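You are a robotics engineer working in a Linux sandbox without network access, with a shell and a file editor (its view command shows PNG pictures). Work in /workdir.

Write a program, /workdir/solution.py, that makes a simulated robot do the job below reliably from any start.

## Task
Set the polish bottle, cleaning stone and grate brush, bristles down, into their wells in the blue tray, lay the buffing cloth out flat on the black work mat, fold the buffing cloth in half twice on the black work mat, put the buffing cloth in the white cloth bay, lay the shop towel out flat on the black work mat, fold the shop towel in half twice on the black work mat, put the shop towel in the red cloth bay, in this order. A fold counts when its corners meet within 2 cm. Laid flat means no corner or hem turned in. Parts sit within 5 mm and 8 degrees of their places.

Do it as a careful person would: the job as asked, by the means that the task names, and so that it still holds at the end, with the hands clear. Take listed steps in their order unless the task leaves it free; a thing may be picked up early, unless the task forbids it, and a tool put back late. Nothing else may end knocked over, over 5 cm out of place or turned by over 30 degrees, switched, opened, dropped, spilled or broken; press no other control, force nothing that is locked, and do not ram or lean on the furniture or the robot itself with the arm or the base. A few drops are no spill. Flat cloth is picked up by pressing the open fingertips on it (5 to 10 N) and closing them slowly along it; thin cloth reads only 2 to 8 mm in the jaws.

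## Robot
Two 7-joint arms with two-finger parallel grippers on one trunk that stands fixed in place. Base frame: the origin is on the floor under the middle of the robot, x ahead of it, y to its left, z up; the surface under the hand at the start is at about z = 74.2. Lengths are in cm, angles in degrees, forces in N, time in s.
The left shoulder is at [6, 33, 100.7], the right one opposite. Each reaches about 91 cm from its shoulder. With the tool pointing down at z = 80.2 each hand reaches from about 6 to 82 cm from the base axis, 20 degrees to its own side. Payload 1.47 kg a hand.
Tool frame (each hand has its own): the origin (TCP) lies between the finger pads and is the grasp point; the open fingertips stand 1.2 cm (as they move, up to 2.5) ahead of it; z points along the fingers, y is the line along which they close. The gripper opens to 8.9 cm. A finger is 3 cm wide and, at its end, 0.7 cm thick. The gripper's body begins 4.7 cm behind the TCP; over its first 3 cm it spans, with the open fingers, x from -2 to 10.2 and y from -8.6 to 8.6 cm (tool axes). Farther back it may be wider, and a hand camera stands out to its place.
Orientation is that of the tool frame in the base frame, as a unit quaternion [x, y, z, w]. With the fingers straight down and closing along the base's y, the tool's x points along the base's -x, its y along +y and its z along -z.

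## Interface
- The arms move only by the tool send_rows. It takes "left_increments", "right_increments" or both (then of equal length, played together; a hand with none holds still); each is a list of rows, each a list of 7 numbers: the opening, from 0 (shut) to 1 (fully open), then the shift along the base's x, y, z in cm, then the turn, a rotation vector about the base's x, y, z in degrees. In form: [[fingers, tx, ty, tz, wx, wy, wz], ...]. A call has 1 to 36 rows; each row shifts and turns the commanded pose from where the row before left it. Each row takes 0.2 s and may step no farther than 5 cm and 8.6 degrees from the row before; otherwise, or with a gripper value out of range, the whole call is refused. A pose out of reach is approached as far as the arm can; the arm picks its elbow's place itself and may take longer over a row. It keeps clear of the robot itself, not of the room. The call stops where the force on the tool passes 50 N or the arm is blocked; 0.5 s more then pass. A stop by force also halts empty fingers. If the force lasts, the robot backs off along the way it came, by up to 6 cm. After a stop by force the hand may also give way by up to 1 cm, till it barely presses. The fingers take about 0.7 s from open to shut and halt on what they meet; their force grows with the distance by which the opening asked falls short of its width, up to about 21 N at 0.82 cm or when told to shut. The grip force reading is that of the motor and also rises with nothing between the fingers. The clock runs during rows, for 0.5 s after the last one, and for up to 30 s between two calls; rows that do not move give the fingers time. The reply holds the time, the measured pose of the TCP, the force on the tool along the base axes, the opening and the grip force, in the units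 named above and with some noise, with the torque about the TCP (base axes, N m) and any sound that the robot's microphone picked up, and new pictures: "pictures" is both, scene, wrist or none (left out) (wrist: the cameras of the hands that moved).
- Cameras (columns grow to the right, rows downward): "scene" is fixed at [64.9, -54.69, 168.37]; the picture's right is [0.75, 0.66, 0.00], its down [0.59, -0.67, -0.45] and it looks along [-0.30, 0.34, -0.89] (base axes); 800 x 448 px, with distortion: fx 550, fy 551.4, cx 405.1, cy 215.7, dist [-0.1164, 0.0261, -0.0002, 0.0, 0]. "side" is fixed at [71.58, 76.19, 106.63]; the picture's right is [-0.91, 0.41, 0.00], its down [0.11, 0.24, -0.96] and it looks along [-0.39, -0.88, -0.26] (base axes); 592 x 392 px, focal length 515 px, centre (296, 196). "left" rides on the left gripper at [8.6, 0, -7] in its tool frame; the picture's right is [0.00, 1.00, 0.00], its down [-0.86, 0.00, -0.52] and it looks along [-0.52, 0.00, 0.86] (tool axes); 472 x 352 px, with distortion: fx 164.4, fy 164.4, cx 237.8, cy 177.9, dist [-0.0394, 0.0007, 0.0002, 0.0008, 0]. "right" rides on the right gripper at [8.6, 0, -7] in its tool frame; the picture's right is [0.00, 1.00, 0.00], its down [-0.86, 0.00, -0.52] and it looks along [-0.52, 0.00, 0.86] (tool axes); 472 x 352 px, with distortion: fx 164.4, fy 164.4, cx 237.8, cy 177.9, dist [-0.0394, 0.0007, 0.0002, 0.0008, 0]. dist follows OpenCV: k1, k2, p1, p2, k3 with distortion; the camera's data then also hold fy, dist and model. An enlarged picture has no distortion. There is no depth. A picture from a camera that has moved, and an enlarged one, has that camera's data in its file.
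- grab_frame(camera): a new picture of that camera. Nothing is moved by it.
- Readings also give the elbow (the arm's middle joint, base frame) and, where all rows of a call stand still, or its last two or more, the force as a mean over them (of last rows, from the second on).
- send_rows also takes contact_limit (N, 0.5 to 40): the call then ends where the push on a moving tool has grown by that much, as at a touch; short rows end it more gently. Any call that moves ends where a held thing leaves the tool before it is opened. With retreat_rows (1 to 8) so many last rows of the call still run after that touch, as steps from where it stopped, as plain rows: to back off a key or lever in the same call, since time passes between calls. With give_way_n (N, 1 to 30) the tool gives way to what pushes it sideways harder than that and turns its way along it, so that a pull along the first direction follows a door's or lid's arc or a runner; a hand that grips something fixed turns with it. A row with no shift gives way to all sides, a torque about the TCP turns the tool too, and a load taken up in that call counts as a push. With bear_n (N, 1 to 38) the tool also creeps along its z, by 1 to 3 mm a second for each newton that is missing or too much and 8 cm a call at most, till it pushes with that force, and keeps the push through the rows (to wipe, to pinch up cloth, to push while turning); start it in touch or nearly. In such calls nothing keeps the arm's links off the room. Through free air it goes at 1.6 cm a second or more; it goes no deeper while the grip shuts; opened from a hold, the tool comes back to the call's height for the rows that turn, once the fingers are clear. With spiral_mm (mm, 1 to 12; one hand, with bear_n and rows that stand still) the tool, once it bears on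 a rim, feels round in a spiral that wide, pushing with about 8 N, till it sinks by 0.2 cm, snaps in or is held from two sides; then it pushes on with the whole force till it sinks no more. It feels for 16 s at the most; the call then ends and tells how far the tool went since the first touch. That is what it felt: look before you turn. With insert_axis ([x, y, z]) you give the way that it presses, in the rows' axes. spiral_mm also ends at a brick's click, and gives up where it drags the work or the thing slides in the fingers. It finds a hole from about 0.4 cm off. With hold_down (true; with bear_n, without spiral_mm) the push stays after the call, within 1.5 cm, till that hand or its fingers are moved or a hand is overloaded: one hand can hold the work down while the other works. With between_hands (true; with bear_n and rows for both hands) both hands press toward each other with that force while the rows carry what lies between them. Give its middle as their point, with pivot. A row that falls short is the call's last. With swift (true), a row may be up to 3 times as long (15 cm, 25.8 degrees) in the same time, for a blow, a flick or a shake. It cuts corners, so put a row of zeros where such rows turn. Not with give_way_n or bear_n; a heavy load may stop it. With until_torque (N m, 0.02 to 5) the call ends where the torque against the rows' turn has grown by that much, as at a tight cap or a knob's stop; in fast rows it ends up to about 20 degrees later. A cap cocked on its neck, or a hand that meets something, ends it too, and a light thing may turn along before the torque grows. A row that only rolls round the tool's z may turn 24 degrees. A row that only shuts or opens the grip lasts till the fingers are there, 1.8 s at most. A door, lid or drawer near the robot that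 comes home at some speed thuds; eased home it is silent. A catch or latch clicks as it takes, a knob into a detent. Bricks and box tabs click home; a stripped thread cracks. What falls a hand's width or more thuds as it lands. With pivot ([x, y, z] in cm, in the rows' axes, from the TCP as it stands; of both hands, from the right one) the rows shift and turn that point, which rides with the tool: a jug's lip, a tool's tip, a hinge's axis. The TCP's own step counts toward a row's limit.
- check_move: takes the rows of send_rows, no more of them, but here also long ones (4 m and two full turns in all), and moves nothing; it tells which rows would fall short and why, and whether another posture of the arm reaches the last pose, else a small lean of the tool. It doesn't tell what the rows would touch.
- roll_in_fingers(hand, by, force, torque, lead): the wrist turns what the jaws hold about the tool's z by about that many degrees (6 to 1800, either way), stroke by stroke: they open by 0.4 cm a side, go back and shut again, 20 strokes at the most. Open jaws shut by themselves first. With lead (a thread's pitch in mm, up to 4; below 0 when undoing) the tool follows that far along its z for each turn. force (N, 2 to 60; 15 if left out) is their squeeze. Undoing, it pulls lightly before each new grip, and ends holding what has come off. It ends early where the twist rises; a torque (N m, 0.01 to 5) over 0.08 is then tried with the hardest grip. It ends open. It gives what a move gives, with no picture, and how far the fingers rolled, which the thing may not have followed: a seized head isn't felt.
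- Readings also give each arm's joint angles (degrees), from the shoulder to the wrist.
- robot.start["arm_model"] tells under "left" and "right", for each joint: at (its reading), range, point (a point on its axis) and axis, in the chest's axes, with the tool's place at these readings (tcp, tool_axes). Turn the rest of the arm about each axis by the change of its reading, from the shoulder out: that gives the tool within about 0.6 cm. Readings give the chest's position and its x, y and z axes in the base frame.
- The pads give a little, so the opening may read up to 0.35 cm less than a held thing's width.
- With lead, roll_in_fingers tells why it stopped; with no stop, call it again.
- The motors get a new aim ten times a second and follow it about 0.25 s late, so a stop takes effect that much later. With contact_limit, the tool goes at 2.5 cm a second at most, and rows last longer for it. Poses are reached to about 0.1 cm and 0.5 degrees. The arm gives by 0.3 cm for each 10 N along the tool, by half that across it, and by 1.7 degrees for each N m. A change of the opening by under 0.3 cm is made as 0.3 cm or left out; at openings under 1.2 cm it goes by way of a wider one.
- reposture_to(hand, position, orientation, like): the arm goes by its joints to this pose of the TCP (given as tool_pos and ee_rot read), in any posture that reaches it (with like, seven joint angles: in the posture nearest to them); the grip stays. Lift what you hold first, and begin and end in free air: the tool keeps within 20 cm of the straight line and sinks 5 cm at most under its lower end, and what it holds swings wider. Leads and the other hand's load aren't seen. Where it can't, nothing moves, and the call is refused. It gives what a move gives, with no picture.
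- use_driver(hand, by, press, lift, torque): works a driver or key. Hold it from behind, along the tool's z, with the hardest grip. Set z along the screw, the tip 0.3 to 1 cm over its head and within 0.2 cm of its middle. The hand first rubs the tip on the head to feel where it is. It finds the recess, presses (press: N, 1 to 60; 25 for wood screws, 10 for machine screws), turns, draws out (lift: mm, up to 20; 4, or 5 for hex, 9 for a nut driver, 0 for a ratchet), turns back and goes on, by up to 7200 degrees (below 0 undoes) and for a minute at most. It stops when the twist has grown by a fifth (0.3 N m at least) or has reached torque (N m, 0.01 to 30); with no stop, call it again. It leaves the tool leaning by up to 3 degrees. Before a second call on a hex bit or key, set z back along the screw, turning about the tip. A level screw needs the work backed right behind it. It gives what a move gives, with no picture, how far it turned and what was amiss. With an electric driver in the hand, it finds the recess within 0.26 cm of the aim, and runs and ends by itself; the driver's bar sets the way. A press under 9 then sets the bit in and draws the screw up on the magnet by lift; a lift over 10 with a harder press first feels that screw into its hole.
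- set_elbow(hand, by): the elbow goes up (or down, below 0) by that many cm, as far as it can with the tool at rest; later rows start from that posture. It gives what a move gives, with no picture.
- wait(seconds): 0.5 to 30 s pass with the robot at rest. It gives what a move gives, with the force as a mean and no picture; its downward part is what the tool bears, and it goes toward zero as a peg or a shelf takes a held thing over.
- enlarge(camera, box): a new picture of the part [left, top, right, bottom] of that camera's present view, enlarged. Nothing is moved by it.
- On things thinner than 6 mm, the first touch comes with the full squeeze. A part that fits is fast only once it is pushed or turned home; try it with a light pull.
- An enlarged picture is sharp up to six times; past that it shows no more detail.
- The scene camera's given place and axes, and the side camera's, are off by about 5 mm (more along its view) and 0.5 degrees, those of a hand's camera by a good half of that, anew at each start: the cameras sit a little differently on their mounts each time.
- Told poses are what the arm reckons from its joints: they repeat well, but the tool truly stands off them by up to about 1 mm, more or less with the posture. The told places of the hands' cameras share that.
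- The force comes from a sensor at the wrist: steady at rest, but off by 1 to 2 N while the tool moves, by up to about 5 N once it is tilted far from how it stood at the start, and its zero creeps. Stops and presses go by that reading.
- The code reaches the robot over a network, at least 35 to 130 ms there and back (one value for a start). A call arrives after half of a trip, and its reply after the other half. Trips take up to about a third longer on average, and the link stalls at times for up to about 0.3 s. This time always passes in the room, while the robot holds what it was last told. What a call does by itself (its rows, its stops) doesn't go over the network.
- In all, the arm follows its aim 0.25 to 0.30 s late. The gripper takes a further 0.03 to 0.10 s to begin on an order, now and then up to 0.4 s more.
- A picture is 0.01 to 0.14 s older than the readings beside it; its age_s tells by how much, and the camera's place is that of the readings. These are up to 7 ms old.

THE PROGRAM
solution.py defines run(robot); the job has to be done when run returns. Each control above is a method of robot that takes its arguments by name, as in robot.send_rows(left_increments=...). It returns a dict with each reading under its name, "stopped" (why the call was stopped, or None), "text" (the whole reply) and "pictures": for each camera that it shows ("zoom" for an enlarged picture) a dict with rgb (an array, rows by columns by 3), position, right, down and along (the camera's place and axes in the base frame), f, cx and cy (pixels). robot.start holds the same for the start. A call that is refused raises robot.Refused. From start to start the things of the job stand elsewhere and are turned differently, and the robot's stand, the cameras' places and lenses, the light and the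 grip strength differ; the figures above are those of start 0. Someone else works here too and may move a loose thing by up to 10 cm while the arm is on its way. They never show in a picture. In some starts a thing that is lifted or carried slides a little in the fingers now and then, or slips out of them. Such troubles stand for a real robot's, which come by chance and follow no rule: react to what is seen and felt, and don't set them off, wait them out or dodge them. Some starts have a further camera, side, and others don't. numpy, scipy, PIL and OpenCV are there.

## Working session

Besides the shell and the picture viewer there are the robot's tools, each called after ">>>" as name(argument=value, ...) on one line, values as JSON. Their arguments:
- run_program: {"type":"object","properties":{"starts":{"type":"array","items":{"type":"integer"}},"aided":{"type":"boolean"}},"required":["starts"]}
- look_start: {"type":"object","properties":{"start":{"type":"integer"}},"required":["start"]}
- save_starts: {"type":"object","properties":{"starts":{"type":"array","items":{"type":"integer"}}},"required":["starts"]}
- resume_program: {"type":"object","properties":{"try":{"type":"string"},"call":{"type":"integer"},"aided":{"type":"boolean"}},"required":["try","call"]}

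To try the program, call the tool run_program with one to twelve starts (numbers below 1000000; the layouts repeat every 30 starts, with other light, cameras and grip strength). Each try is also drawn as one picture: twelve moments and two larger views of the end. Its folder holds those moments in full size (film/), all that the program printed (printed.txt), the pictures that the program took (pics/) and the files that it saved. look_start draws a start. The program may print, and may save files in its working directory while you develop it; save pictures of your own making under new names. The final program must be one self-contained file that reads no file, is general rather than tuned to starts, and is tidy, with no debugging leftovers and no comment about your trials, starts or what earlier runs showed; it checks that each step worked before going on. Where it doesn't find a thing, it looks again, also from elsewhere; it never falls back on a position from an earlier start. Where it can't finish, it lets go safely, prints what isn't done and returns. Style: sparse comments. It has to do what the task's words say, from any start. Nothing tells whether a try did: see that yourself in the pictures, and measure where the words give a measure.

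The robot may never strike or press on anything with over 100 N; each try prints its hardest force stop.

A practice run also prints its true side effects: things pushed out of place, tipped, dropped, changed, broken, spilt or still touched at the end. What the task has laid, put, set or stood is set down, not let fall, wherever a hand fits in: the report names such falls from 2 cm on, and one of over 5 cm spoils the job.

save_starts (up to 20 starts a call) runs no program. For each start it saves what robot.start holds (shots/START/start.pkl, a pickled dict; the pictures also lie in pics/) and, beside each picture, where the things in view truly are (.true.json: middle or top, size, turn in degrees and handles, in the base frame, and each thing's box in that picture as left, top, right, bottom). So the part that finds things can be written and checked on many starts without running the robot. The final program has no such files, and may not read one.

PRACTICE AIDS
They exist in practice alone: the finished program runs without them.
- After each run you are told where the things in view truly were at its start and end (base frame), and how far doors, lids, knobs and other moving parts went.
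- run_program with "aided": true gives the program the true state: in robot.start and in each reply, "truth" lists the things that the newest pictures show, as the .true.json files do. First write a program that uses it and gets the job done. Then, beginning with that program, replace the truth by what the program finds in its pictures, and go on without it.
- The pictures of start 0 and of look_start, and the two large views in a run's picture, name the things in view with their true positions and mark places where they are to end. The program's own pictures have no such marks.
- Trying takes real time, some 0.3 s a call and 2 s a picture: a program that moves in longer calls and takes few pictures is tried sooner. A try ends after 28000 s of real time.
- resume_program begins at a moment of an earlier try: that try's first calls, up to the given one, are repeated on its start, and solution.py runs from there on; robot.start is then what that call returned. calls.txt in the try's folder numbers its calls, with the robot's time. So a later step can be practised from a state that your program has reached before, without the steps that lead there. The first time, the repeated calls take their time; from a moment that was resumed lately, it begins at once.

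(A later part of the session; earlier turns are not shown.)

```bash
cd /workdir; cat src/p5_sheets.py src/p9_run.py; cat dev/mv.sh dev/ms.sh dev/a1.py; ls dev
```

```text
# ---------------------------------------------------------------- cloths as seen

CLOTH = 27.8
NEAR_RIGHT, FAR_RIGHT, FAR_LEFT, NEAR_LEFT = range(4)
BITE = 3.4


class Cloth:
    """How each fabric handles.

    bite: the breadth of edge that buckles up cleanly when two layers are pinched
    drift: how far it wanders to the left as it is laid out
    face: whether the packet goes into its bay as it lay (1) or turned over (-1)
    fan: how far the packet's top has to be stroked toward the hems once it is there
    """

    def __init__(self, name, tint, bay, bite, drift, face, fan):
        self.name, self.tint, self.bay, self.bite, self.drift, self.face, self.fan = name, tint, bay, bite, drift, face, fan


CLOTHS = (Cloth('buffing cloth', 'yellow', WHITE_BAY, BITE, 1, -1, -2.7), Cloth('shop towel', 'green', RED_BAY, 1.7, 0, 1, 1.8))


def leftward(v):
    return vec(-v[1], v[0])


class Sheet:
    """A cloth's outline from above. Side k runs counter-clockwise from corner k to the next."""

    def __init__(self, rim, views, is_whole):
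        self.rim, self.views, self.is_whole = rim, views, is_whole
        self.area = cv2.contourArea(np.float32(rim))
        box = cv2.boxPoints(cv2.minAreaRect(np.float32(rim)))
        self.centre = vec(box.mean(0))
        tips = sorted(box, key=lambda p: (bearing(p - self.centre) + 180) % 360)
        for k in list(range(4)) * 3:
            tips[k] = rim[(rim @ leftward(tips[k - 1] - tips[(k + 1) % 4])).argmax()]
        self.tips = np.roll(tips, -np.argmin(np.sum(tips, 1)), 0)
        self.outs = np.array([-leftward(unit(self.tips[(k + 1) % 4] - self.tips[k])) for k in range(4)])
        self.corners = np.array([self.full_corner(k) for k in range(4)])
        self.sides = np.linalg.norm(np.roll(self.corners, -1, 0) - self.corners, axis=1)
        self.gaps = np.array([np.linalg.norm(rim - corner, axis=1).min() for corner in self.corners])

    def full_corner(self, k):
        """Where the corner would be if none of it were turned in."""
        near, outs = self.rim[np.linalg.norm(self.rim - self.tips[k], axis=1) < 5], self.outs[[k - 1, k]]
        return np.linalg.lstsq(outs, (near @ outs.T).max(0), rcond=.05)[0]

    def edge(self, place, out):
        """The outermost point of the cloth in front of a finger at this place."""
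        ahead = self.rim[np.abs((self.rim - place) @ leftward(out)) < 1.2]
        return place + out * ((ahead - place) @ out).max() if len(ahead) else place

    def ways_out(self, k):
        """The outward directions at corner k: across the near or far hem, and across the right or left one."""
        return self.outs[[(3, 0), (1, 0), (1, 2), (3, 2)][k], ]

    def measures(self, depth, width, play):
        """Whether it is a rectangle so deep, away from the robot, and so wide."""
        return np.abs(self.sides - (depth, width, depth, width)).max() < play and self.gaps.max() < play + .3

    def is_flat(self):
        return self.measures(CLOTH + .5, CLOTH + .5, 1.25) and self.gaps.max() < 1.05 and self.area > 712


def find_sheet(cloth, views, grid, z):
    shown, weights = np.zeros(grid.shape), np.zeros(grid.shape)
    for view in views:
        rgb, seen = view.plan(grid, z)
        weight = seen / (((grid.xy - view.place[:2]) ** 2).sum(-1) + (view.place[2] - z) ** 2) ** 3
        shown, weights = shown + weight * colour(cloth.tint, rgb), weights + weight
    mask = cv2.morphologyEx(np.uint8(shown > .6 * weights), cv2.MORPH_CLOSE, np.ones((5, 5)))
    contours = cv2.findContours(mask, cv2.RETR_EXTERNAL, cv2.CHAIN_APPROX_NONE)[0]
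    rim = max(contours, key=cv2.contourArea, default=None)
    if rim is None or cv2.contourArea(rim) * grid.cell ** 2 < 20:
        return None
    columns, rows = rim[:, 0].T
    is_whole = cv2.erode(np.uint8(weights > 0), np.ones((5, 5)))[rows, columns].all()
    return Sheet(grid.xy[rows, columns], views, is_whole)


def raised_corners(cloth, view, corner, ways):
    """Where the bright lines of up to two upturned edges, which run along ways[0], end; the clearer one comes first."""
    steps = Grid((-7, -6), (3.5, 3.5), .04)
    rgb = view.sample(view.project(np.dstack([corner + steps.xy @ ways, np.full(steps.shape, MAT + 1.3)]))[0])
    glow = cv2.GaussianBlur(np.log(rgb[..., 1]), (0, 0), sigmaX=.7, sigmaY=2)
    ridge = (glow - np.maximum(np.roll(glow, 4, 1), np.roll(glow, -4, 1))) * (np.roll(colour(cloth.tint, rgb), 5, 1) > .2)
    merit = np.clip(ridge, 0, .09) - .027
    ends = []
    for _ in range(2):
        total = merit.copy()
        for row in range(1, len(total)):
            last = total[row - 1]
            total[row] += np.maximum(last, np.maximum(np.roll(last, 1), np.roll(last, -1)) - .012)
        row, column = np.unravel_index(total.argmax(), total.shape)
        if total.max() < 1:
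            break
        ends.append(corner + steps.xy[row, column] @ ways)
        for row in range(row, -1, -1):
            column += total[row, max(column - 1, 0):column + 2].argmax() - (column > 0)
            merit[row, max(column - 5, 0):column + 6] = -.027
    return ends


def widest_gap(points):
    return np.linalg.norm(points[:, None] - points, axis=-1).max()


def room_within(points, pose, size):
    """How far these points keep inside a rectangle."""
    return (size / 2 - np.abs((points - pose.place[:2]) @ pose.axes[:2, :2])).min()


# ---------------------------------------------------------------- the job

def run(robot):
    folder, to_do = Folder(robot), list(PARTS + CLOTHS)
    try:
        views = folder.survey()
        for part in PARTS:
            folder.stow(part, views)
            to_do.remove(part)
        folder.park('right')
        folder.calibrate_left()
        for cloth in CLOTHS:
            if not folder.pack(cloth):
                print(f'Not done: the {cloth.name} is at its bay, but does not lie in it as a neat packet.')
            to_do.remove(cloth)
    except Trouble as trouble:
        print(f'Stopped: {trouble}. Not done: {", ".join(thing.name for thing in to_do)}.')
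    folder.back_off()
# usage: mv.sh "starts" 'python settings' -> dev build whose variants go by the order of the starts
cd /workdir; python3 - $1 > /tmp/V.py <<'G'
import sys, pickle
out = []
for i, n in enumerate(sys.argv[1:]):
    s = pickle.load(open(f'/workdir/shots/{n}/start.pkl', 'rb')); out.append((i, list(s['right_tool_pos']) + list(s['left_tool_pos'])))
print('POSES =', out)
G
echo "$2" >> /tmp/V.py; sh dev/mk.sh ${3:-dev/r8.py} /tmp/V.py
# usage: ms.sh "runs" body.py 'settings' -> solution.py that resumes with the state whose hands stand where the robot's do
cd /workdir; python3 dev/states.py $1 > /tmp/S.py
cat >> /tmp/S.py <<'F'
class Flat: pass
def run(robot):
    at = vec(robot.start['left_tool_pos'], robot.start['right_tool_pos']); S = min(STATES, key=lambda s: norm(vec(s['at']) - at))
    b = restore(robot, S); log('RESTORED', S['stage'], norm(vec(S['at']) - at)); b.flat = Flat(); b.flat.corners = np.array(S['flat'] or [])
    b.cloth = CLOTHS[S['cloth']]; WATCH[0] = b.cloth.name; log('pack (' + b.cloth.name); log('RESULT variant', TUNE)
    if S['seen']: b.last_seen = np.mean(S['seen'], 0)
    try: body(b)
    except Exception: print(traceback.format_exc()[-100:]); log(traceback.format_exc())
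F
echo "$3" > /tmp/T.py
sh dev/mk.sh dev/r8.py /tmp/S.py $2 /tmp/T.py
def body(b):
    sheet = b.inspect(); STEP(b, 'fold2', sheet); b.park('left')
    b.put_away(sheet); sheet = b.inspect(); STEP(b, 'bay', sheet)
    c = true(b.cloth)[:, :2].mean(0); b.close_ups({'right': (c, np.array([[0., 0], [0, 0]]))}); peek(b, vec(sheet.centre, 75), 12, 'scene')
a1.py
a2.py
a3.py
by.py
c0.py
ch.py
cl.py
cm.py
cr.py
crop.py
cu.py
cu2.py
dbg.py
e1.py
e10.py
e11.py
e12.py
e13.py
e14.py
e15.py
e16.py
e17.py
e18.py
e19.py
e2.py
e20.py
e21.py
e22.py
e23.py
e24.py
e25.py
e26.py
e27.py
e28.py
e29.py
e3.py
e4.py
e5.py
e6.py
e7.py
e8.py
e9.py
ey.py
geo.py
last.sh
le.py
le2.py
lg.sh
lib0.py
lib1.py
mk.sh
mock.py
mont.py
ms.sh
mt.py
mv.sh
ol.py
ov.py
p2_104.py
p4_104.py
p5_097.py
p5_103.py
p6_092.py
p6_096.py
p6_097.py
p6_098.py
p6_099.py
p6_101.py
p6_103.py
p6_104.py
p6_hang.py
p6_old.py
pin.sh
pk.py
pv.py
q.sh
r1.py
r2.py
r2.sh
r3.py
r4.py
r5.py
r6.py
r7.py
r8.py
res.sh
rf.py
rr.sh
rs.sh
show.sh
sl.sh
sp.py
states.py
summ.py
summ2.py
sv.py
t1.py
t2.py
t3.py
t4.py
t5.py
t6.py
t7.py
tb.py
thing.py
tw.py
vt.py
wv.py
wv2.py
x1.py
x2.py
x3.py
x4.py
x5.py
x6.py
x7.py
x8.py
x9.py
y1.py
y2.py
y3.py
y4.py
y5.py
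y6.py
y7.py
y8.py
y9.py
z1.py
z2.py
z3.py
z4.py
zm.sh
zs.sh
zz.sh
```

```bash
cd /workdir; sed -n 1,260p src/p6_cloth.py
```

```text
# ---------------------------------------------------------------- handling cloth

INSET = 1.7
# Paths of the hands: distance along the way, height, lean.
TRAIL = ((-12, 101.5, 0), (5.6, 84, 10), (9.6, 79.3, 28), (10.2, 77.1, 35))
FLIP = ((20.8, 83.5, 0), (15.9, 86.5, 0), (9.9, 85, 5), (6, 80.5, 12), (2.3, 78.3, 12))
LIFT_OFF = ((1.5, 81.4, 20), (5, 85.9, 5), (9, 88.9, 0), (10, 93.4, 0), (10, 104, 0))
SLIDE_IN = ((4, 99, 30), (11.5, 95, 30), (10.5, 91, 30), (4, 86.5, 30), (-.5, 82.5, 30), (-6.2, 77.8, 30))
SCOOP_FROM_HEM = 4.6
# A packet's layers, from the top: how far their corners follow a stroke, and how high they stand.
FOLLOW, RISE = np.array([[.75], [.5], [.25], [0]]), vec(1.4, 1.1, .3, 0)
TUNE = {'bear': 6, 'bite': 2.6, 'way': ((1.5, 4.5, 0), (1.5, 1.3, 0), (.3, 1.3, 0)), 'aside': 0, 'at': 3.9}


class Grip:
    """A pinch at a cloth's edge: the inner finger rests on the cloth, the outer one sweeps the edge toward it."""

    def __init__(self, edge, out, yaw, layers=1, bite=BITE - .1):
        self.edge, self.out, self.yaw, self.layers, self.bite = edge, out, yaw, layers, bite
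        self.widths = np.linspace(bite + 1.3, .7, 10)

    def pose(self, width, lean, inward, height, finger):
        """The station that has the tip of the inner (1) or outer (-1) finger so far inward of the edge, and so high."""
        _, across, along = tool_axes(self.yaw, -self.out * lean).T
        tip = vec(self.edge - self.out * inward, MAT + height)
        place = tip - along * finger_reach(width) + finger * across * np.sign(across[:2] @ self.out) * width / 2
        return dict(to=place, yaw=self.yaw, lean=-self.out * lean, width=width)

    def station(self, width, above=0):
        """The hand leans just enough for the outer finger to reach the mat beside the cloth."""
        drop, steepest = (.11, 2.5) if self.layers == 1 else (.19, 6)
        return self.pose(width, min(np.degrees(drop / (width + .7)), steepest), self.bite, drop - .1 + above, 1)

    def under(self, inward, width, above=0):
        return self.pose(width, 35, inward, .45 + above, -1)

    def sweep(self):
        stations = [self.station(width) for width in self.widths]
        return [dict(rows=3)] + [dict(by=(b['to'] - a['to']) * (1, 1, 0), lean=b['lean'], width=b['width']) for a, b in zip(stations, stations[1:])]


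class Folder(Bench):
    def __init__(self, robot):
        super().__init__(robot)
        self.cloth = self.last_seen = self.flat = None

    def work_spot(self):
        """Where the middle of a spread cloth is best: on the mat, in easy reach, and away from the bottle."""
        x, y = self.mat.place[:2]
        spot = vec(np.clip(47, x - 1, x + 1.6), y + 2.2)
        return spot - (.6, 0) if spare_reach('left', vec(spot - (0, CLOTH / 2), MAT)) < 3 else spot

    def see(self, views, around):
        low = np.maximum(around - 26, self.mat.place[:2] - (23, 50))
        high = np.minimum(around + 26, self.mat.place[:2] + (40, 59))
        return find_sheet(self.cloth, views, Grid(low, high, .15), MAT + .1)

    def look_over(self, around, height):
        x, y = np.clip(around[0], 40, 56), around[1]
        if y > self.mat.place[1] + 12:
            self.make_way('left')
            goals = {'left': (vec(x, y, height + 8), 270)}
        elif y < self.mat.place[1] - 20:
            goals = {'right': (vec(max(around[0], 34), y + 6, height), -270)}
        else:
            y = max(y, self.mat.place[1] - 8)
            goals = {'left': (vec(x, y + 12, height), 270), 'right': (vec(x, y - 12, height), -90)}
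        self.fly(goals, 92 if len(goals) == 1 else 90)
        return [self.look(hand) for hand in goals]

    def inspect(self):
        """The cloth's whole outline, sought first where it was last known to be."""
        mat = self.mat.place[:2]
        for around in (self.last_seen, mat + (0, 34), mat, mat + (14, 36), mat + (0, 18), mat - (0, 15)):
            views = []
            for height in (94, 97, 100):
                views = views + self.look_over(around, height)
                sheet = self.see(views, around)
                if not sheet:
                    break
                around = self.last_seen = sheet.centre
                if sheet.is_whole:
                    return sheet
        raise Trouble(f'the {self.cloth.name} is not to be found')

    def close_ups(self, corners):
        """For each hand, an enlarged picture from straight above of a corner, given with its ways out."""
        spots, goals = {h: corner - 2 * ways.sum(0) for h, (corner, ways) in corners.items()}, {}
        for h, spot in spots.items():
            yaw = 270 if h == 'left' else -90 if spot[1] > self.tray.place[1] + 9 else -270
            goals[h] = vec(np.clip(spot[0], 32, 62), spot[1] + 8.6 * toward(yaw)[1], 92), yaw
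        self.fly(goals, 90)
        views = {}
        for h, spot in spots.items():
            pixel = np.clip(self.look(h).project(vec(spot, MAT + 1))[0], (62, 46), (410, 306))
            box = [int(v) for v in vec(pixel - (62, 46), pixel + (62, 46))]
            views[h] = View(self.call_camera('enlarge', h, box=box), self.mounts[h])
            HOOK(self, 'close', h, *corners[h])
        return views

    def lower_corner(self, sheet, k):
        """Where a near corner of the bottom layer is: as on the flat cloth, unless that has been moved."""
        return self.flat.corners[k] if norm(self.flat.corners[k] - sheet.corners[k]) < 3 else sheet.corners[k]

    def aim(self, sheet, grips_on, play=1.5):
        """Hovers over the grips that grips_on names for an outline, and returns them as seen from there."""
        grips = grips_on(sheet)
        if len(grips) > 1 and norm(grips['left'].edge - grips['right'].edge) < 18:
            raise Trouble('there is no room for both hands on the cloth')
        self.fly({h: (vec(g.station(4)['to'][:2], 86), g.yaw) for h, g in grips.items()}, 86)
        closer = self.see(sheet.views + [self.look(h) for h in grips], sheet.centre)
        if not closer or max(norm(grips[h].edge - g.edge) for h, g in grips_on(closer).items()) > play:
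            raise Trouble('the cloth is not where it was')
        return grips_on(closer)

    def pinch(self, grips, force=6):
        self.move({h: [g.station(g.widths[0], above) for above in (4, .8)] for h, g in grips.items()})
        self.move({h: [dict(g.station(g.widths[0], .25), rows=2), dict(rows=1)] for h, g in grips.items()})
        self.move({h: g.sweep() for h, g in grips.items()}, bear_n=force, may_empty=True)
        self.move({h: [dict(by=-(.04 + .03 * force) * self.axes(h)[:, 2], rows=2)] for h in grips}, may_empty=True)
        self.shut(list(grips))

    def shut(self, hands):
        """Shuts the jaws hard: on soft cloth they may halt early, and then need a new run at it."""
        loose = hands
        for again in range(4):
            if again:
                self.move({h: [dict(width=self.opening(h) + .4)] for h in loose}, may_empty=True)
            self.move({h: [dict(width=0)] for h in loose}, may_empty=True)
            loose = [h for h in loose if self.now[h + '_gripper_force'] < 11]
            if not loose:
                break

    def check_pinch(self, hands):
        if any(self.opening(h) < .08 or self.width[h] > 0 for h in hands):
            raise Trouble('the cloth is not in the fingers')

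    def corner_grip(self, sheet, side, end, yaw):
        """The grip on that side of the outline, at its first (0) or second (1) corner."""
        out = sheet.outs[side]
        place = sheet.corners[(side + end) % 4] + leftward(out) * INSET * (1 - 2 * end)
        return Grip(sheet.edge(place, out), out, yaw + wrap(bearing(out) + 90 - yaw, 180))

    def far_grips(self, sheet):
        return {'right': self.corner_grip(sheet, 1, 0, -90), 'left': self.corner_grip(sheet, 1, 1, 270)}

    def tighten(self, most):
        """Draws the hem between the hands straight, and returns half their distance."""
        along = unit(self.place('left') - self.place('right'))
        self.move({h: [dict(by=SIDE[h] * along * most / 2, rows=int(most / .25))] for h in HANDS}, contact_limit=2)
        pull = (self.force('right') - self.force('left')) @ along / 2
        self.move({h: [dict(by=-SIDE[h] * along * np.clip((pull - .5) * .04, 0, .3), rows=2)] for h in HANDS})
        self.check_pinch(HANDS)
        return norm(self.place('left') - self.place('right')) / 2

    def carry_hem(self, half, stations, **options):
        """Moves the hem between the hands through stations of its middle, its outward bearing, and a lean along that."""
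        paths = {h: [] for h in HANDS}
        for middle, angle, lean in stations:
            for h, yaw in zip(HANDS, (270, -90)):
                place = middle + vec(leftward(toward(angle)), 0) * SIDE[h] * half
                paths[h].append(dict(to=place, yaw=yaw + angle, lean=toward(angle) * lean + reaching_lean(h, place) * (place[2] > 85)))
        self.move(paths, **options)
        self.check_pinch(HANDS)

    def press(self, strokes, shift=None, layers=1, lean=(0, 0), **options):
        """Shut fingers come down on the cloth along their stations, press on it, and draw it along."""
        paths = {}
        for h, (way, yaw) in strokes.items():
            axes = tool_axes(yaw, lean)
            tip = axes[:, 2] * finger_reach(0) - UP * (np.abs(axes[2, :2]) @ (1.5, .7))
            paths[h] = [dict(to=vec(xy, MAT - .1 + .1 * layers + up) - tip, yaw=yaw, lean=lean, width=0, rows=2) for xy, up in way]
        self.move({h: [dict(path[0], z=80)] + path for h, path in paths.items()}, may_empty=True)
        self.move({h: [dict(rows=2)] + ([dict(by=vec(shift[h], 0), rows=int(2 * norm(shift[h])) + 1)] if shift else []) for h in strokes},
                  bear_n=3, may_empty=True, **options)

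    def press_drag(self, strokes, *how):
        self.press(strokes, *how)
        self.move({h: [dict(by=.6 * UP, rows=2), dict(z=80)] for h in strokes}, may_empty=True)

    def slip_off(self, hands):
        self.move({h: [dict(width=1.8, rows=2), dict(by=-3 * self.axes(h)[:, 2], rows=2), dict(z=82, lean=(0, 0))] for h in hands}, may_empty=True)

    def shortfall(self, sheet):
        return -spare_reach('right', self.far_grips(sheet)['right'].station(4)['to'])

    def fetch(self, sheet):
        """Draws the far hem toward the right hand's reach with a left fingertip on a corner; it must not cross the mat's edge."""
        self.make_way('left')
        need, (x, y) = self.shortfall(sheet) + 1.5, self.mat.place[:2]
        left_lags = bearing(sheet.outs[1]) < -12 and sheet.tips[NEAR_LEFT][0] > max(34, x - 15)
        k, side = (NEAR_LEFT, 2) if left_lags else (NEAR_RIGHT, 0)
        spot = sheet.tips[k] - vec(1.1, 1.7) @ sheet.ways_out(k)
        nearest = max(29, x - (20 if spot[1] > y + 18.3 else 16))
        shift = vec(max(nearest - spot[0], sheet.sides[side] - CLOTH - min(need / .6, 10)), min(y + 19 - sheet.rim[:, 1].min(), 0))
        if shift[0] > -3:
            spot = sheet.corners[FAR_RIGHT] - 2.2 * (sheet.outs[0] + sheet.outs[1])
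            aside = np.clip(sheet.corners[FAR_RIGHT][1] - y - 17.5, 0, need / .75)
            shift = -vec(np.clip((need - aside * .75) / .6, 0, max(sheet.sides[0] - 21, 1)), aside)
        self.fly({'left': (vec(spot, 86), 270)}, 86)
        self.press_drag({'left': ([(spot, 0)], 270)}, {'left': shift})
        self.last_seen = sheet.centre + shift / 2

    def spread(self, sheet):
        """Lifts the cloth by its far corners till it hangs free, and lays it out trailing."""
        self.pinch(self.aim(sheet, self.far_grips))
        self.check_pinch(HANDS)
        self.move({h: [dict(by=vec(-sheet.outs[1], 3))] for h in HANDS}, step=2)
        half = self.tighten(3)
        spot = self.last_seen = self.work_spot() - (0, self.cloth.drift)
        middle, angle = (self.place('left') + self.place('right')) / 2, bearing(self.place('left') - self.place('right')) - 90
        self.carry_hem(half, [(vec(max(middle[0] - 10, 36), middle[1] - 2, 104), angle, 0), (vec(max(spot[0] - 17, 27.5), spot[1], 104), 0, 0)], step=3)
        self.carry_hem(half, [(vec(spot + (x, 0), z), 0, lean) for x, z, lean in TRAIL], step=2)
        self.slip_off(HANDS)

    def iron(self, sheet):
        """Presses out the arch that the pinch leaves along the far hem, and takes up the slack at the near corners."""
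        out = sheet.outs[1]
        for marks in ((.065, .66), (.34, .935)):
            edges = [sheet.edge(sheet.corners[FAR_RIGHT] + leftward(out) * mark * sheet.sides[1], out) for mark in marks]
            self.press_drag({h: ([(edge - out * inward, up) for inward, up in ((.7, 1.6), (1.2, .7), (1.5, .15))], yaw + bearing(out))
                             for h, yaw, edge in zip(('right', 'left'), (-90, 270), edges)})
        spots = {h: sheet.corners[k] - 2 * (sheet.outs[k] + sheet.outs[k - 1]) for h, k in (('right', NEAR_RIGHT), ('left', NEAR_LEFT))}
        self.press_drag({h: ([(spots[h], .15)], self.yaw(h)) for h in HANDS}, {h: -1.6 * out + .4 * SIDE[h] * leftward(out) for h in HANDS})

    def crimp(self, sheet):
        """Leaves a slight ridge by the near right corner, so that this layer will later rise in the pinch with the one above."""
        grip = self.corner_grip(sheet, 0, 0, 0)
        over, wide, narrow = (grip.pose(width, 0, BITE, height, 1) for width, height in ((2.8, .8), (2.8, .1), (1.2, .1)))
        self.fly({'right': (wide['to'] + 5 * UP, grip.yaw)}, 86)
        if self.cloth.bite < BITE:
            self.pinch({'right': Grip(grip.edge, grip.out, grip.yaw, 1, 1.7)})
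        else:
            self.go('right', over, dict(wide, rows=3))
            self.go('right', dict(rows=3), dict(by=(narrow['to'] - wide['to']) * (1, 1, 0), width=1.2, rows=5), bear_n=6, may_empty=True)
        self.go('right', dict(by=vec(grip.out * .4, 1.5), width=1.8, rows=2), dict(z=84, lean=(0, 0)), may_empty=True)

    def smooth_off(self, ahead, strokes):
        """Lets a turned-over edge go, strokes it open with the trailing fingers by these lengths, and presses it down to these heights."""
        paths = {}
        for h, (length, height) in strokes.items():
            low = MAT + finger_reach(2.4) + height
            paths[h] = [dict(by=vec(ahead * .8, 0), width=2.4, rows=2),
                        dict(by=vec(ahead * (length - 2.2), 0), z=low + 1, lean=self.lean(h) - ahead * (self.lean(h) @ ahead), rows=3),
                        dict(by=vec(ahead * 1.2, 0), z=low + .4, rows=3), dict(by=vec(ahead * .2, 0), z=low, rows=3), dict(rows=2),
                        dict(by=vec(ahead * .3, 1), rows=2), dict(z=82)]
        self.move(paths, may_empty=True)

    def first_fold(self, sheet):
        """Far corners onto near corners."""
        self.flat = sheet
        self.crimp(sheet)
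        self.pinch(self.aim(sheet, self.far_grips))
        self.check_pinch(HANDS)
        self.move({h: [dict(by=vec(-sheet.outs[1] * 1.5, 3))] for h in HANDS}, step=2)
        half = self.tighten(1.5)
        out = sheet.outs[3]
        goal = sheet.corners[[NEAR_LEFT, NEAR_RIGHT]].mean(0) - out * .3
```

```bash
cd /workdir; sed -n 260,500p src/p6_cloth.py
```

```text
        goal = sheet.corners[[NEAR_LEFT, NEAR_RIGHT]].mean(0) - out * .3
        self.last_seen = goal - out * CLOTH / 4
        self.carry_hem(half, [(vec(goal - out * s, z), bearing(-out) + 1.4, lean) for s, z, lean in FLIP], step=2)
        self.smooth_off(out, {h: (3.5, .15) for h in HANDS})

    def true_up(self, sheet):
        """Draws the upper layer back, with two fingertips near the crease, if it stands well out over the lower one."""
        corners = {'right': NEAR_RIGHT, 'left': NEAR_LEFT}
        misses = {h: sheet.corners[k] - self.lower_corner(sheet, k) for h, k in corners.items()}
        if max(map(norm, misses.values())) < 1.9:
            return False
        spots = {h: sheet.corners[k] - vec(9.5, 3.5) @ sheet.ways_out(k) for h, k in corners.items()}
        self.fly({h: (vec(spot, 84), 90 + 180 * SIDE[h]) for h, spot in spots.items()}, 86)
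        self.press_drag({h: ([(spot, 1), (spot, .3)], 90 + 180 * SIDE[h]) for h, spot in spots.items()},
                        {h: -.8 * miss + (0, .2) for h, miss in misses.items()}, 2)
        return True

    def second_fold(self, sheet, bite):
        """Right end onto left end. The hands lean apart, to have room so close together."""
        start, goal = (self.lower_corner(sheet, k) for k in (NEAR_RIGHT, NEAR_LEFT))
        out, far = sheet.outs[0], leftward(sheet.outs[0])
        bites, leans = {'left': BITE, 'right': bite}, {'left': -14, 'right': 12}
        self.pinch(self.aim(sheet, lambda s: {'right': Grip(s.edge(start + far * INSET, out), out, bearing(far), 2, bite)}), TUNE['bear'])
        HOOK(self, 'right')
        inset = (self.place('right')[:2] - start) @ far
        if not (.17 if self.cloth.bite < BITE else .25) < self.opening('right') < .7:
            raise Trouble('the two layers are not both in the fingers')
        self.go('right', dict(by=vec(-far * .65, 0), z=77.3, lean=far * 15, rows=3))
        place = sheet.corners[FAR_RIGHT] - far * 1.8
        self.pinch(self.aim(sheet, lambda s: {'left': Grip(s.edge(place, out), out, bearing(far) + 180, 2, BITE)}, 4), TUNE['bear'])
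        HOOK(self, 'left')
        self.check_pinch(HANDS)
        apart = (self.place('left') - self.place('right'))[:2] @ far + .5
        share = np.clip((spare_reach('left', self.place('left')) - 2) / 5, 0, 1)
        back = {h: [dict(to=self.place(h) + .5 * UP, lean=self.lean(h))] for h in HANDS}
        self.move({'left': [dict(by=vec(-out * 1.8 + far * .6 * share, 3), lean=far * leans['left'] * share)],
                   'right': [dict(by=vec(-out * 1.8 + far * .1 * share, 3), lean=far * (15 - 3 * share))]}, step=2)
        if self.shows(self.place('right')[:2] + Grid((-3, 1), (4, 4), .25).xy.reshape(-1, 2) @ (far, out)) > 10:
            self.move(back, step=2, may_empty=True)
            raise Trouble('a layer has stayed on the mat')
        paths, ahead = {}, sheet.outs[2]
        across = -leftward(ahead)
        for h in HANDS:
            line, short = goal + across * (inset + .4 - (BITE - bite) / 2 + apart * (h == 'left')), BITE - bites[h]
            paths[h] = [dict(to=vec(line - ahead * (s + short * (s - CLOTH / 2) / 18), z), yaw=bearing(across) + 180 * (h == 'left'),
                             lean=across * leans[h] - ahead * lean) for s, z, lean in FLIP]
        self.last_seen = sheet.centre + ahead * CLOTH / 4
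        self.move(paths, step=2)
        self.check_pinch(HANDS)
        self.smooth_off(ahead, {'left': (BITE + .5, 1.2), 'right': (bite + .5, .45)})
        self.move({h: [dict(by=vec(-far * leans[h] / 3, 4), lean=(0, 0))] for h in HANDS})
        self.park('left')
        if self.cloth.bite == BITE:
            low = MAT + finger_reach(0) + .8
            self.go('right', *[dict(to=vec(goal + across * INSET - ahead * s, low + up), width=0, rows=rows)
                               for s, up, rows in ((6, 4, 1), (6, .2, 3), (5, 0, 2), (1.5, 0, 6), (.8, .8, 2), (.8, 4, 1))], may_empty=True)

    def shows(self, spots):
        """On how many of these spots of the mat the right hand's camera sees the cloth."""
        view = View(self.call_camera('grab_frame', 'right'), self.mounts['right'])
        uv, seen = view.project(layers((spots, MAT + .1)))
        share = colour(self.cloth.tint, view.sample(uv[None]))[0] * seen
        SEEN(self, 'behind', share.sum(), seen.sum())
        return share.sum()

    def scoop(self, grip):
        """One finger raises the crease; the jaws close loosely on it and draw back, so that both halves are taut, before they shut."""
        way = np.array(TUNE['way'])
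        for again in range(3):
            stages = [stage for a, b in zip(way, way[1:]) for stage in np.linspace(a, b, int(norm(b - a) / .35) + 2)[1:]]
            self.go('right', dict(grip.under(*way[0]), rows=6), dict(rows=1), *[grip.under(*stage) for stage in stages], dict(rows=1), may_empty=True)
            HOOK(self, 'drawn')
            self.go('right', dict(grip.under(way[-1][0], .4, way[-1][2]), width=0), may_empty=True)
            if self.now['right_gripper_force'] < 11:
                self.shut(['right'])
            HOOK(self, 'closed')
            if self.opening('right') < .7:
                break
            way[-1] -= (.3, .15, 0)
        self.check_pinch(['right'])

    def lift_packet(self, sheet):
        """Takes the packet by its last crease while the left hand holds it still, and lifts it till it hangs free."""
        out = sheet.outs[0]
        place = sheet.corners[NEAR_LEFT] + leftward(out) * SCOOP_FROM_HEM + out * 13
        grip = self.aim(sheet, lambda s: {'right': Grip(s.edge(place, out), out, bearing(out) - 90 * self.cloth.face * np.sign(self.cloth.bay[0]))})['right']
        self.go('right', grip.under(-1, 4.5, 5), grip.under(-.8, 4.5, .6), dict(grip.under(-.6, 4.5), rows=3))
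        pin, yaw = sheet.edge(place - leftward(out) * TUNE['aside'], -out) + out * TUNE['at'], bearing(out) + 360
        self.fly({'left': (vec(pin - out * 5, 86), yaw)}, 88)
        self.press({'left': ([(pin, 1.2), (pin, .3)], yaw)}, None, 4, out * 12, hold_down=True)
        self.go('left', dict(rows=3), bear_n=12, hold_down=True, may_empty=True)
        self.scoop(grip)
        self.go('left', dict(by=.6 * UP, rows=2), dict(by=vec(-out, 1.2)), dict(by=vec(-out * 5, 1.5), rows=2), dict(by=vec(-out * 9, 12), lean=(0, 0)), may_empty=True)
        HOOK(self, 'scooped')
        self.park('left')
        here = self.place('right')[:2]
        self.go('right', *[dict(to=vec(here - out * back, z), lean=-out * lean) for back, z, lean in LIFT_OFF], step=2)
        self.go('right', dict(yaw=min(self.yaw('right'), -130)))
        self.raise_elbow('right')

    def put_away(self, sheet):
        """Draws the packet in over the bay's outer wall, so that it lies down in one piece."""
        self.refit_tray()
        self.lift_packet(sheet)
        side, yaw = np.sign(self.cloth.bay[0]), bearing(self.tray.axes[:, 0]) - 270
        outward, hem = self.tray.axes[:2, :2].T * side
        bay = self.in_tray(self.cloth.bay)[:2] + self.cloth.face * hem * (6 - SCOOP_FROM_HEM)
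        self.go('right', dict(to=vec(max(bay[0], 40), bay[1], 104), yaw=yaw), step=3)
        self.raise_elbow('right', 8)
        HOOK(self, 'over')
        self.last_seen = bay
        tilt = side * toward(np.clip(bearing(bay - SHOULDER['right']), -4, 4))
        self.go('right', *[dict(to=vec(bay + outward * s, z), lean=tilt * lean) for s, z, lean in SLIDE_IN], step=1.5)
        self.check_pinch(['right'])
        self.go('right', dict(by=vec(-outward * .4, .3), width=2.4, rows=2), dict(by=vec(-outward, 2), rows=3), dict(by=3 * UP), dict(z=92, lean=(0, 0)), may_empty=True)

    def square_up(self, bottom, ways, room, enough):
        """Strokes the packet's upper layers onto its bottom corner, and returns how far apart the four corners then lie."""
        strokes, lead = Grid((-3, -3), (5.1, 4.1), .2).xy.reshape(-1, 2), vec(0, 1)
        for attempt in range(4):
            view = self.close_ups({'right': (bottom, ways)})['right']
            ends = sorted((ways @ (end - bottom) for end in raised_corners(self.cloth, view, bottom, ways)), key=lambda end: end[1])
            if not ends:
                return np.inf
            top = ends[0]
            lead = np.clip(ends[1] - top, (-1, 0), (.7, 3)) if len(ends) > 1 else lead
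            corners = np.array([top, top + lead, (top + lead) / 2, (0, 0)])
            shift = min(strokes, key=lambda s: widest_gap(np.c_[corners + FOLLOW * s, RISE]) + .04 * norm(s))
            gap = widest_gap(np.c_[corners, RISE])
            SEEN(self, 'corners', np.array(ends), bottom, ways, gap, shift)
            spot = bottom + (top - np.where(shift < -.4, 5.5, 2.6)) @ ways
            if gap < enough or gap > 5.5 or norm(shift) < .4 or attempt == 3 or min(room(spot), room(spot + shift @ ways)) < 2:
                return widest_gap(corners)
            yaw = wrist_yaw('right', spot, bearing(ways[0]), 180, -270)
            self.fly({'right': (vec(max(spot[0], 30), spot[1], 90), yaw)}, 90)
            self.press_drag({'right': ([(spot, 1.2), (spot, .3)], yaw)}, {'right': (shift + .15 * unit(shift)) @ ways}, 4, (-15 * (spot[0] < 32), 0))
            self.go('right', dict(to=vec(max(spot[0], 32), spot[1], 90), lean=(0, 0)))
            STEP(self, 'square', None)

    def room_on_mat(self, points):
        return room_within(points, self.mat, 2 * MAT_RIM[0])

    def room_in_bay(self, points):
        return room_within(points, Pose(self.in_tray(self.cloth.bay), self.tray.axes), BAY_SIZE)

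    def settle(self, sheet):
        """Strokes the packet's top along its open edge: the layers fan out at the hems as it is laid into the bay."""
        ways = self.tray.axes[:2, 1::-1].T * np.sign(self.cloth.bay[0]) * [[self.cloth.face], [1]]
        corner = sheet.corners[(sheet.corners @ ways.sum(0)).argmax()]
        self.close_ups({'right': (corner, ways)})
        spot, yaw = corner - vec(5, 4) @ ways, bearing(self.tray.axes[:, 0]) - 270
        self.fly({'right': (vec(max(spot[0], 30), spot[1], 90), yaw)}, 90)
        self.press_drag({'right': ([(spot, 1.2), (spot, .3)], yaw)}, {'right': self.cloth.fan * ways[0]}, 4, (-15 * (spot[0] < 32), 0))
        self.go('right', dict(to=vec(max(spot[0], 32), spot[1], 90), lean=(0, 0)))
        self.close_ups({'right': (corner, ways)})

    def lay_down(self):
        """Lowers whatever cloth the hands hold onto the mat and lets it go."""
        holding = [h for h in HANDS if self.width[h] < .1 and self.opening(h) > .08]
        if holding and min(self.place(h)[2] for h in holding) > 81:
            shift = self.work_spot() - np.mean([self.place(h)[:2] for h in holding], 0)
            if norm(shift) > 20:
                self.move({h: [dict(z=104, lean=(0, 0)), dict(by=vec(shift - (6, 0), 0))] for h in holding}, step=3)
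                shift = vec(12, 0)
            self.move({h: [dict(by=vec(shift * .8, 0), z=78.5)] for h in holding}, step=2)
            self.last_seen = self.work_spot()
        elif holding:
            self.move({h: [dict(z=min(self.place(h)[2], 77.8))] for h in holding}, step=2, may_empty=True)

    def withdraw(self):
        """Opens the hands a little and takes them up and apart, the left one first."""
        def rise(hand):
            here = self.place(hand)
            inward = unit(SHOULDER[hand] - here[:2]) * np.clip(4 - spare_reach(hand, here), 0, 4)
            self.go(hand, dict(width=max(self.width[hand], 1.8), rows=2), dict(by=-2 * self.axes(hand)[:, 2] + vec(inward, 0), rows=2),
                    dict(z=max(here[2], 84)), may_empty=True)
        for step in (self.lay_down, lambda: rise('left'), lambda: self.park('left'), lambda: rise('right')):
            try:
                step()
            except Trouble as trouble:
                print(f'While letting go: {trouble}')

    def lay_flat_or_fold(self, sheet, tries):
        on_mat = self.room_on_mat(sheet.rim) > -.5 and self.shortfall(sheet) < 0
        off_bottle = sheet.corners[NEAR_RIGHT][1] - self.in_tray(BOTTLE.well)[1]
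        square = abs(bearing(-sheet.outs[3])) < 3.5 and norm(sheet.centre - self.work_spot()) < 2.2 and off_bottle > 8.9
        in_place = on_mat and (square or tries['spread'] > 1 and off_bottle > 8.6)
        if in_place and sheet.is_flat() and tries['iron']:
            STEP(self, 'flat', sheet)
            tries['true up'] = tries['fold'] = 0
            self.first_fold(sheet)
        elif in_place and sheet.measures(CLOTH, CLOTH, 3.2) and tries['iron'] < 2:
            tries['iron'] += 1
            self.iron(sheet)
        elif self.shortfall(sheet) > -.7:
            self.fetch(sheet)
        else:
            tries['spread'] += 1
            tries['iron'], self.flat = 0, None
            self.spread(sheet)

    def pack(self, cloth):
        """Takes the cloth into its bay, each step chosen by the outline that the last one left; tells whether it lies well there."""
        self.cloth, self.flat, tries = cloth, None, Counter()
        self.last_seen = self.mat.place[:2] + cloth.bay * (1.4, 0) + (3, 36)
        while tries['step'] < 24 and tries['trouble'] < 6:
            tries['step'] += 1
            try:
                sheet = self.inspect()
                if self.room_in_bay(sheet.centre) > 0:
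                    STEP(self, 'square' if tries['settle'] else 'bay', sheet)
                    if tries['settle'] or self.room_in_bay(sheet.rim) < -1.5:
                        return self.room_in_bay(sheet.rim) > -.8 and sheet.measures(CLOTH / 2, CLOTH / 2, 2.5)
                    tries['settle'] += 1
                    self.settle(sheet)
                elif self.flat and sheet.area < 300:
                    STEP(self, 'fold2', sheet)
                    self.park('left')
                    if cloth.bite == BITE:
                        self.square_up(self.lower_corner(sheet, NEAR_LEFT), sheet.ways_out(NEAR_LEFT), self.room_on_mat, 1.85)
                    else:
                        self.close_ups({'right': (self.lower_corner(sheet, NEAR_LEFT), sheet.ways_out(NEAR_LEFT))})
                    self.put_away(sheet)
                elif self.flat and sheet.measures(CLOTH / 2 + .3, CLOTH + .2, 3):
                    STEP(self, 'fold1', sheet)
                    tries['true up'] += 1
                    if tries['fold'] or tries['true up'] > 2 or not self.true_up(sheet):
                        tries['fold'] += 1
                        self.second_fold(sheet, min(cloth.bite + .6 * (tries['fold'] - 1), BITE))
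                else:
                    self.lay_flat_or_fold(sheet, tries)
            except Trouble as trouble:
                print(f'{cloth.name}: {trouble}')
                tries['trouble'] += 1
                self.withdraw()
        raise Trouble(f'the {cloth.name} is not folded in its bay')
```

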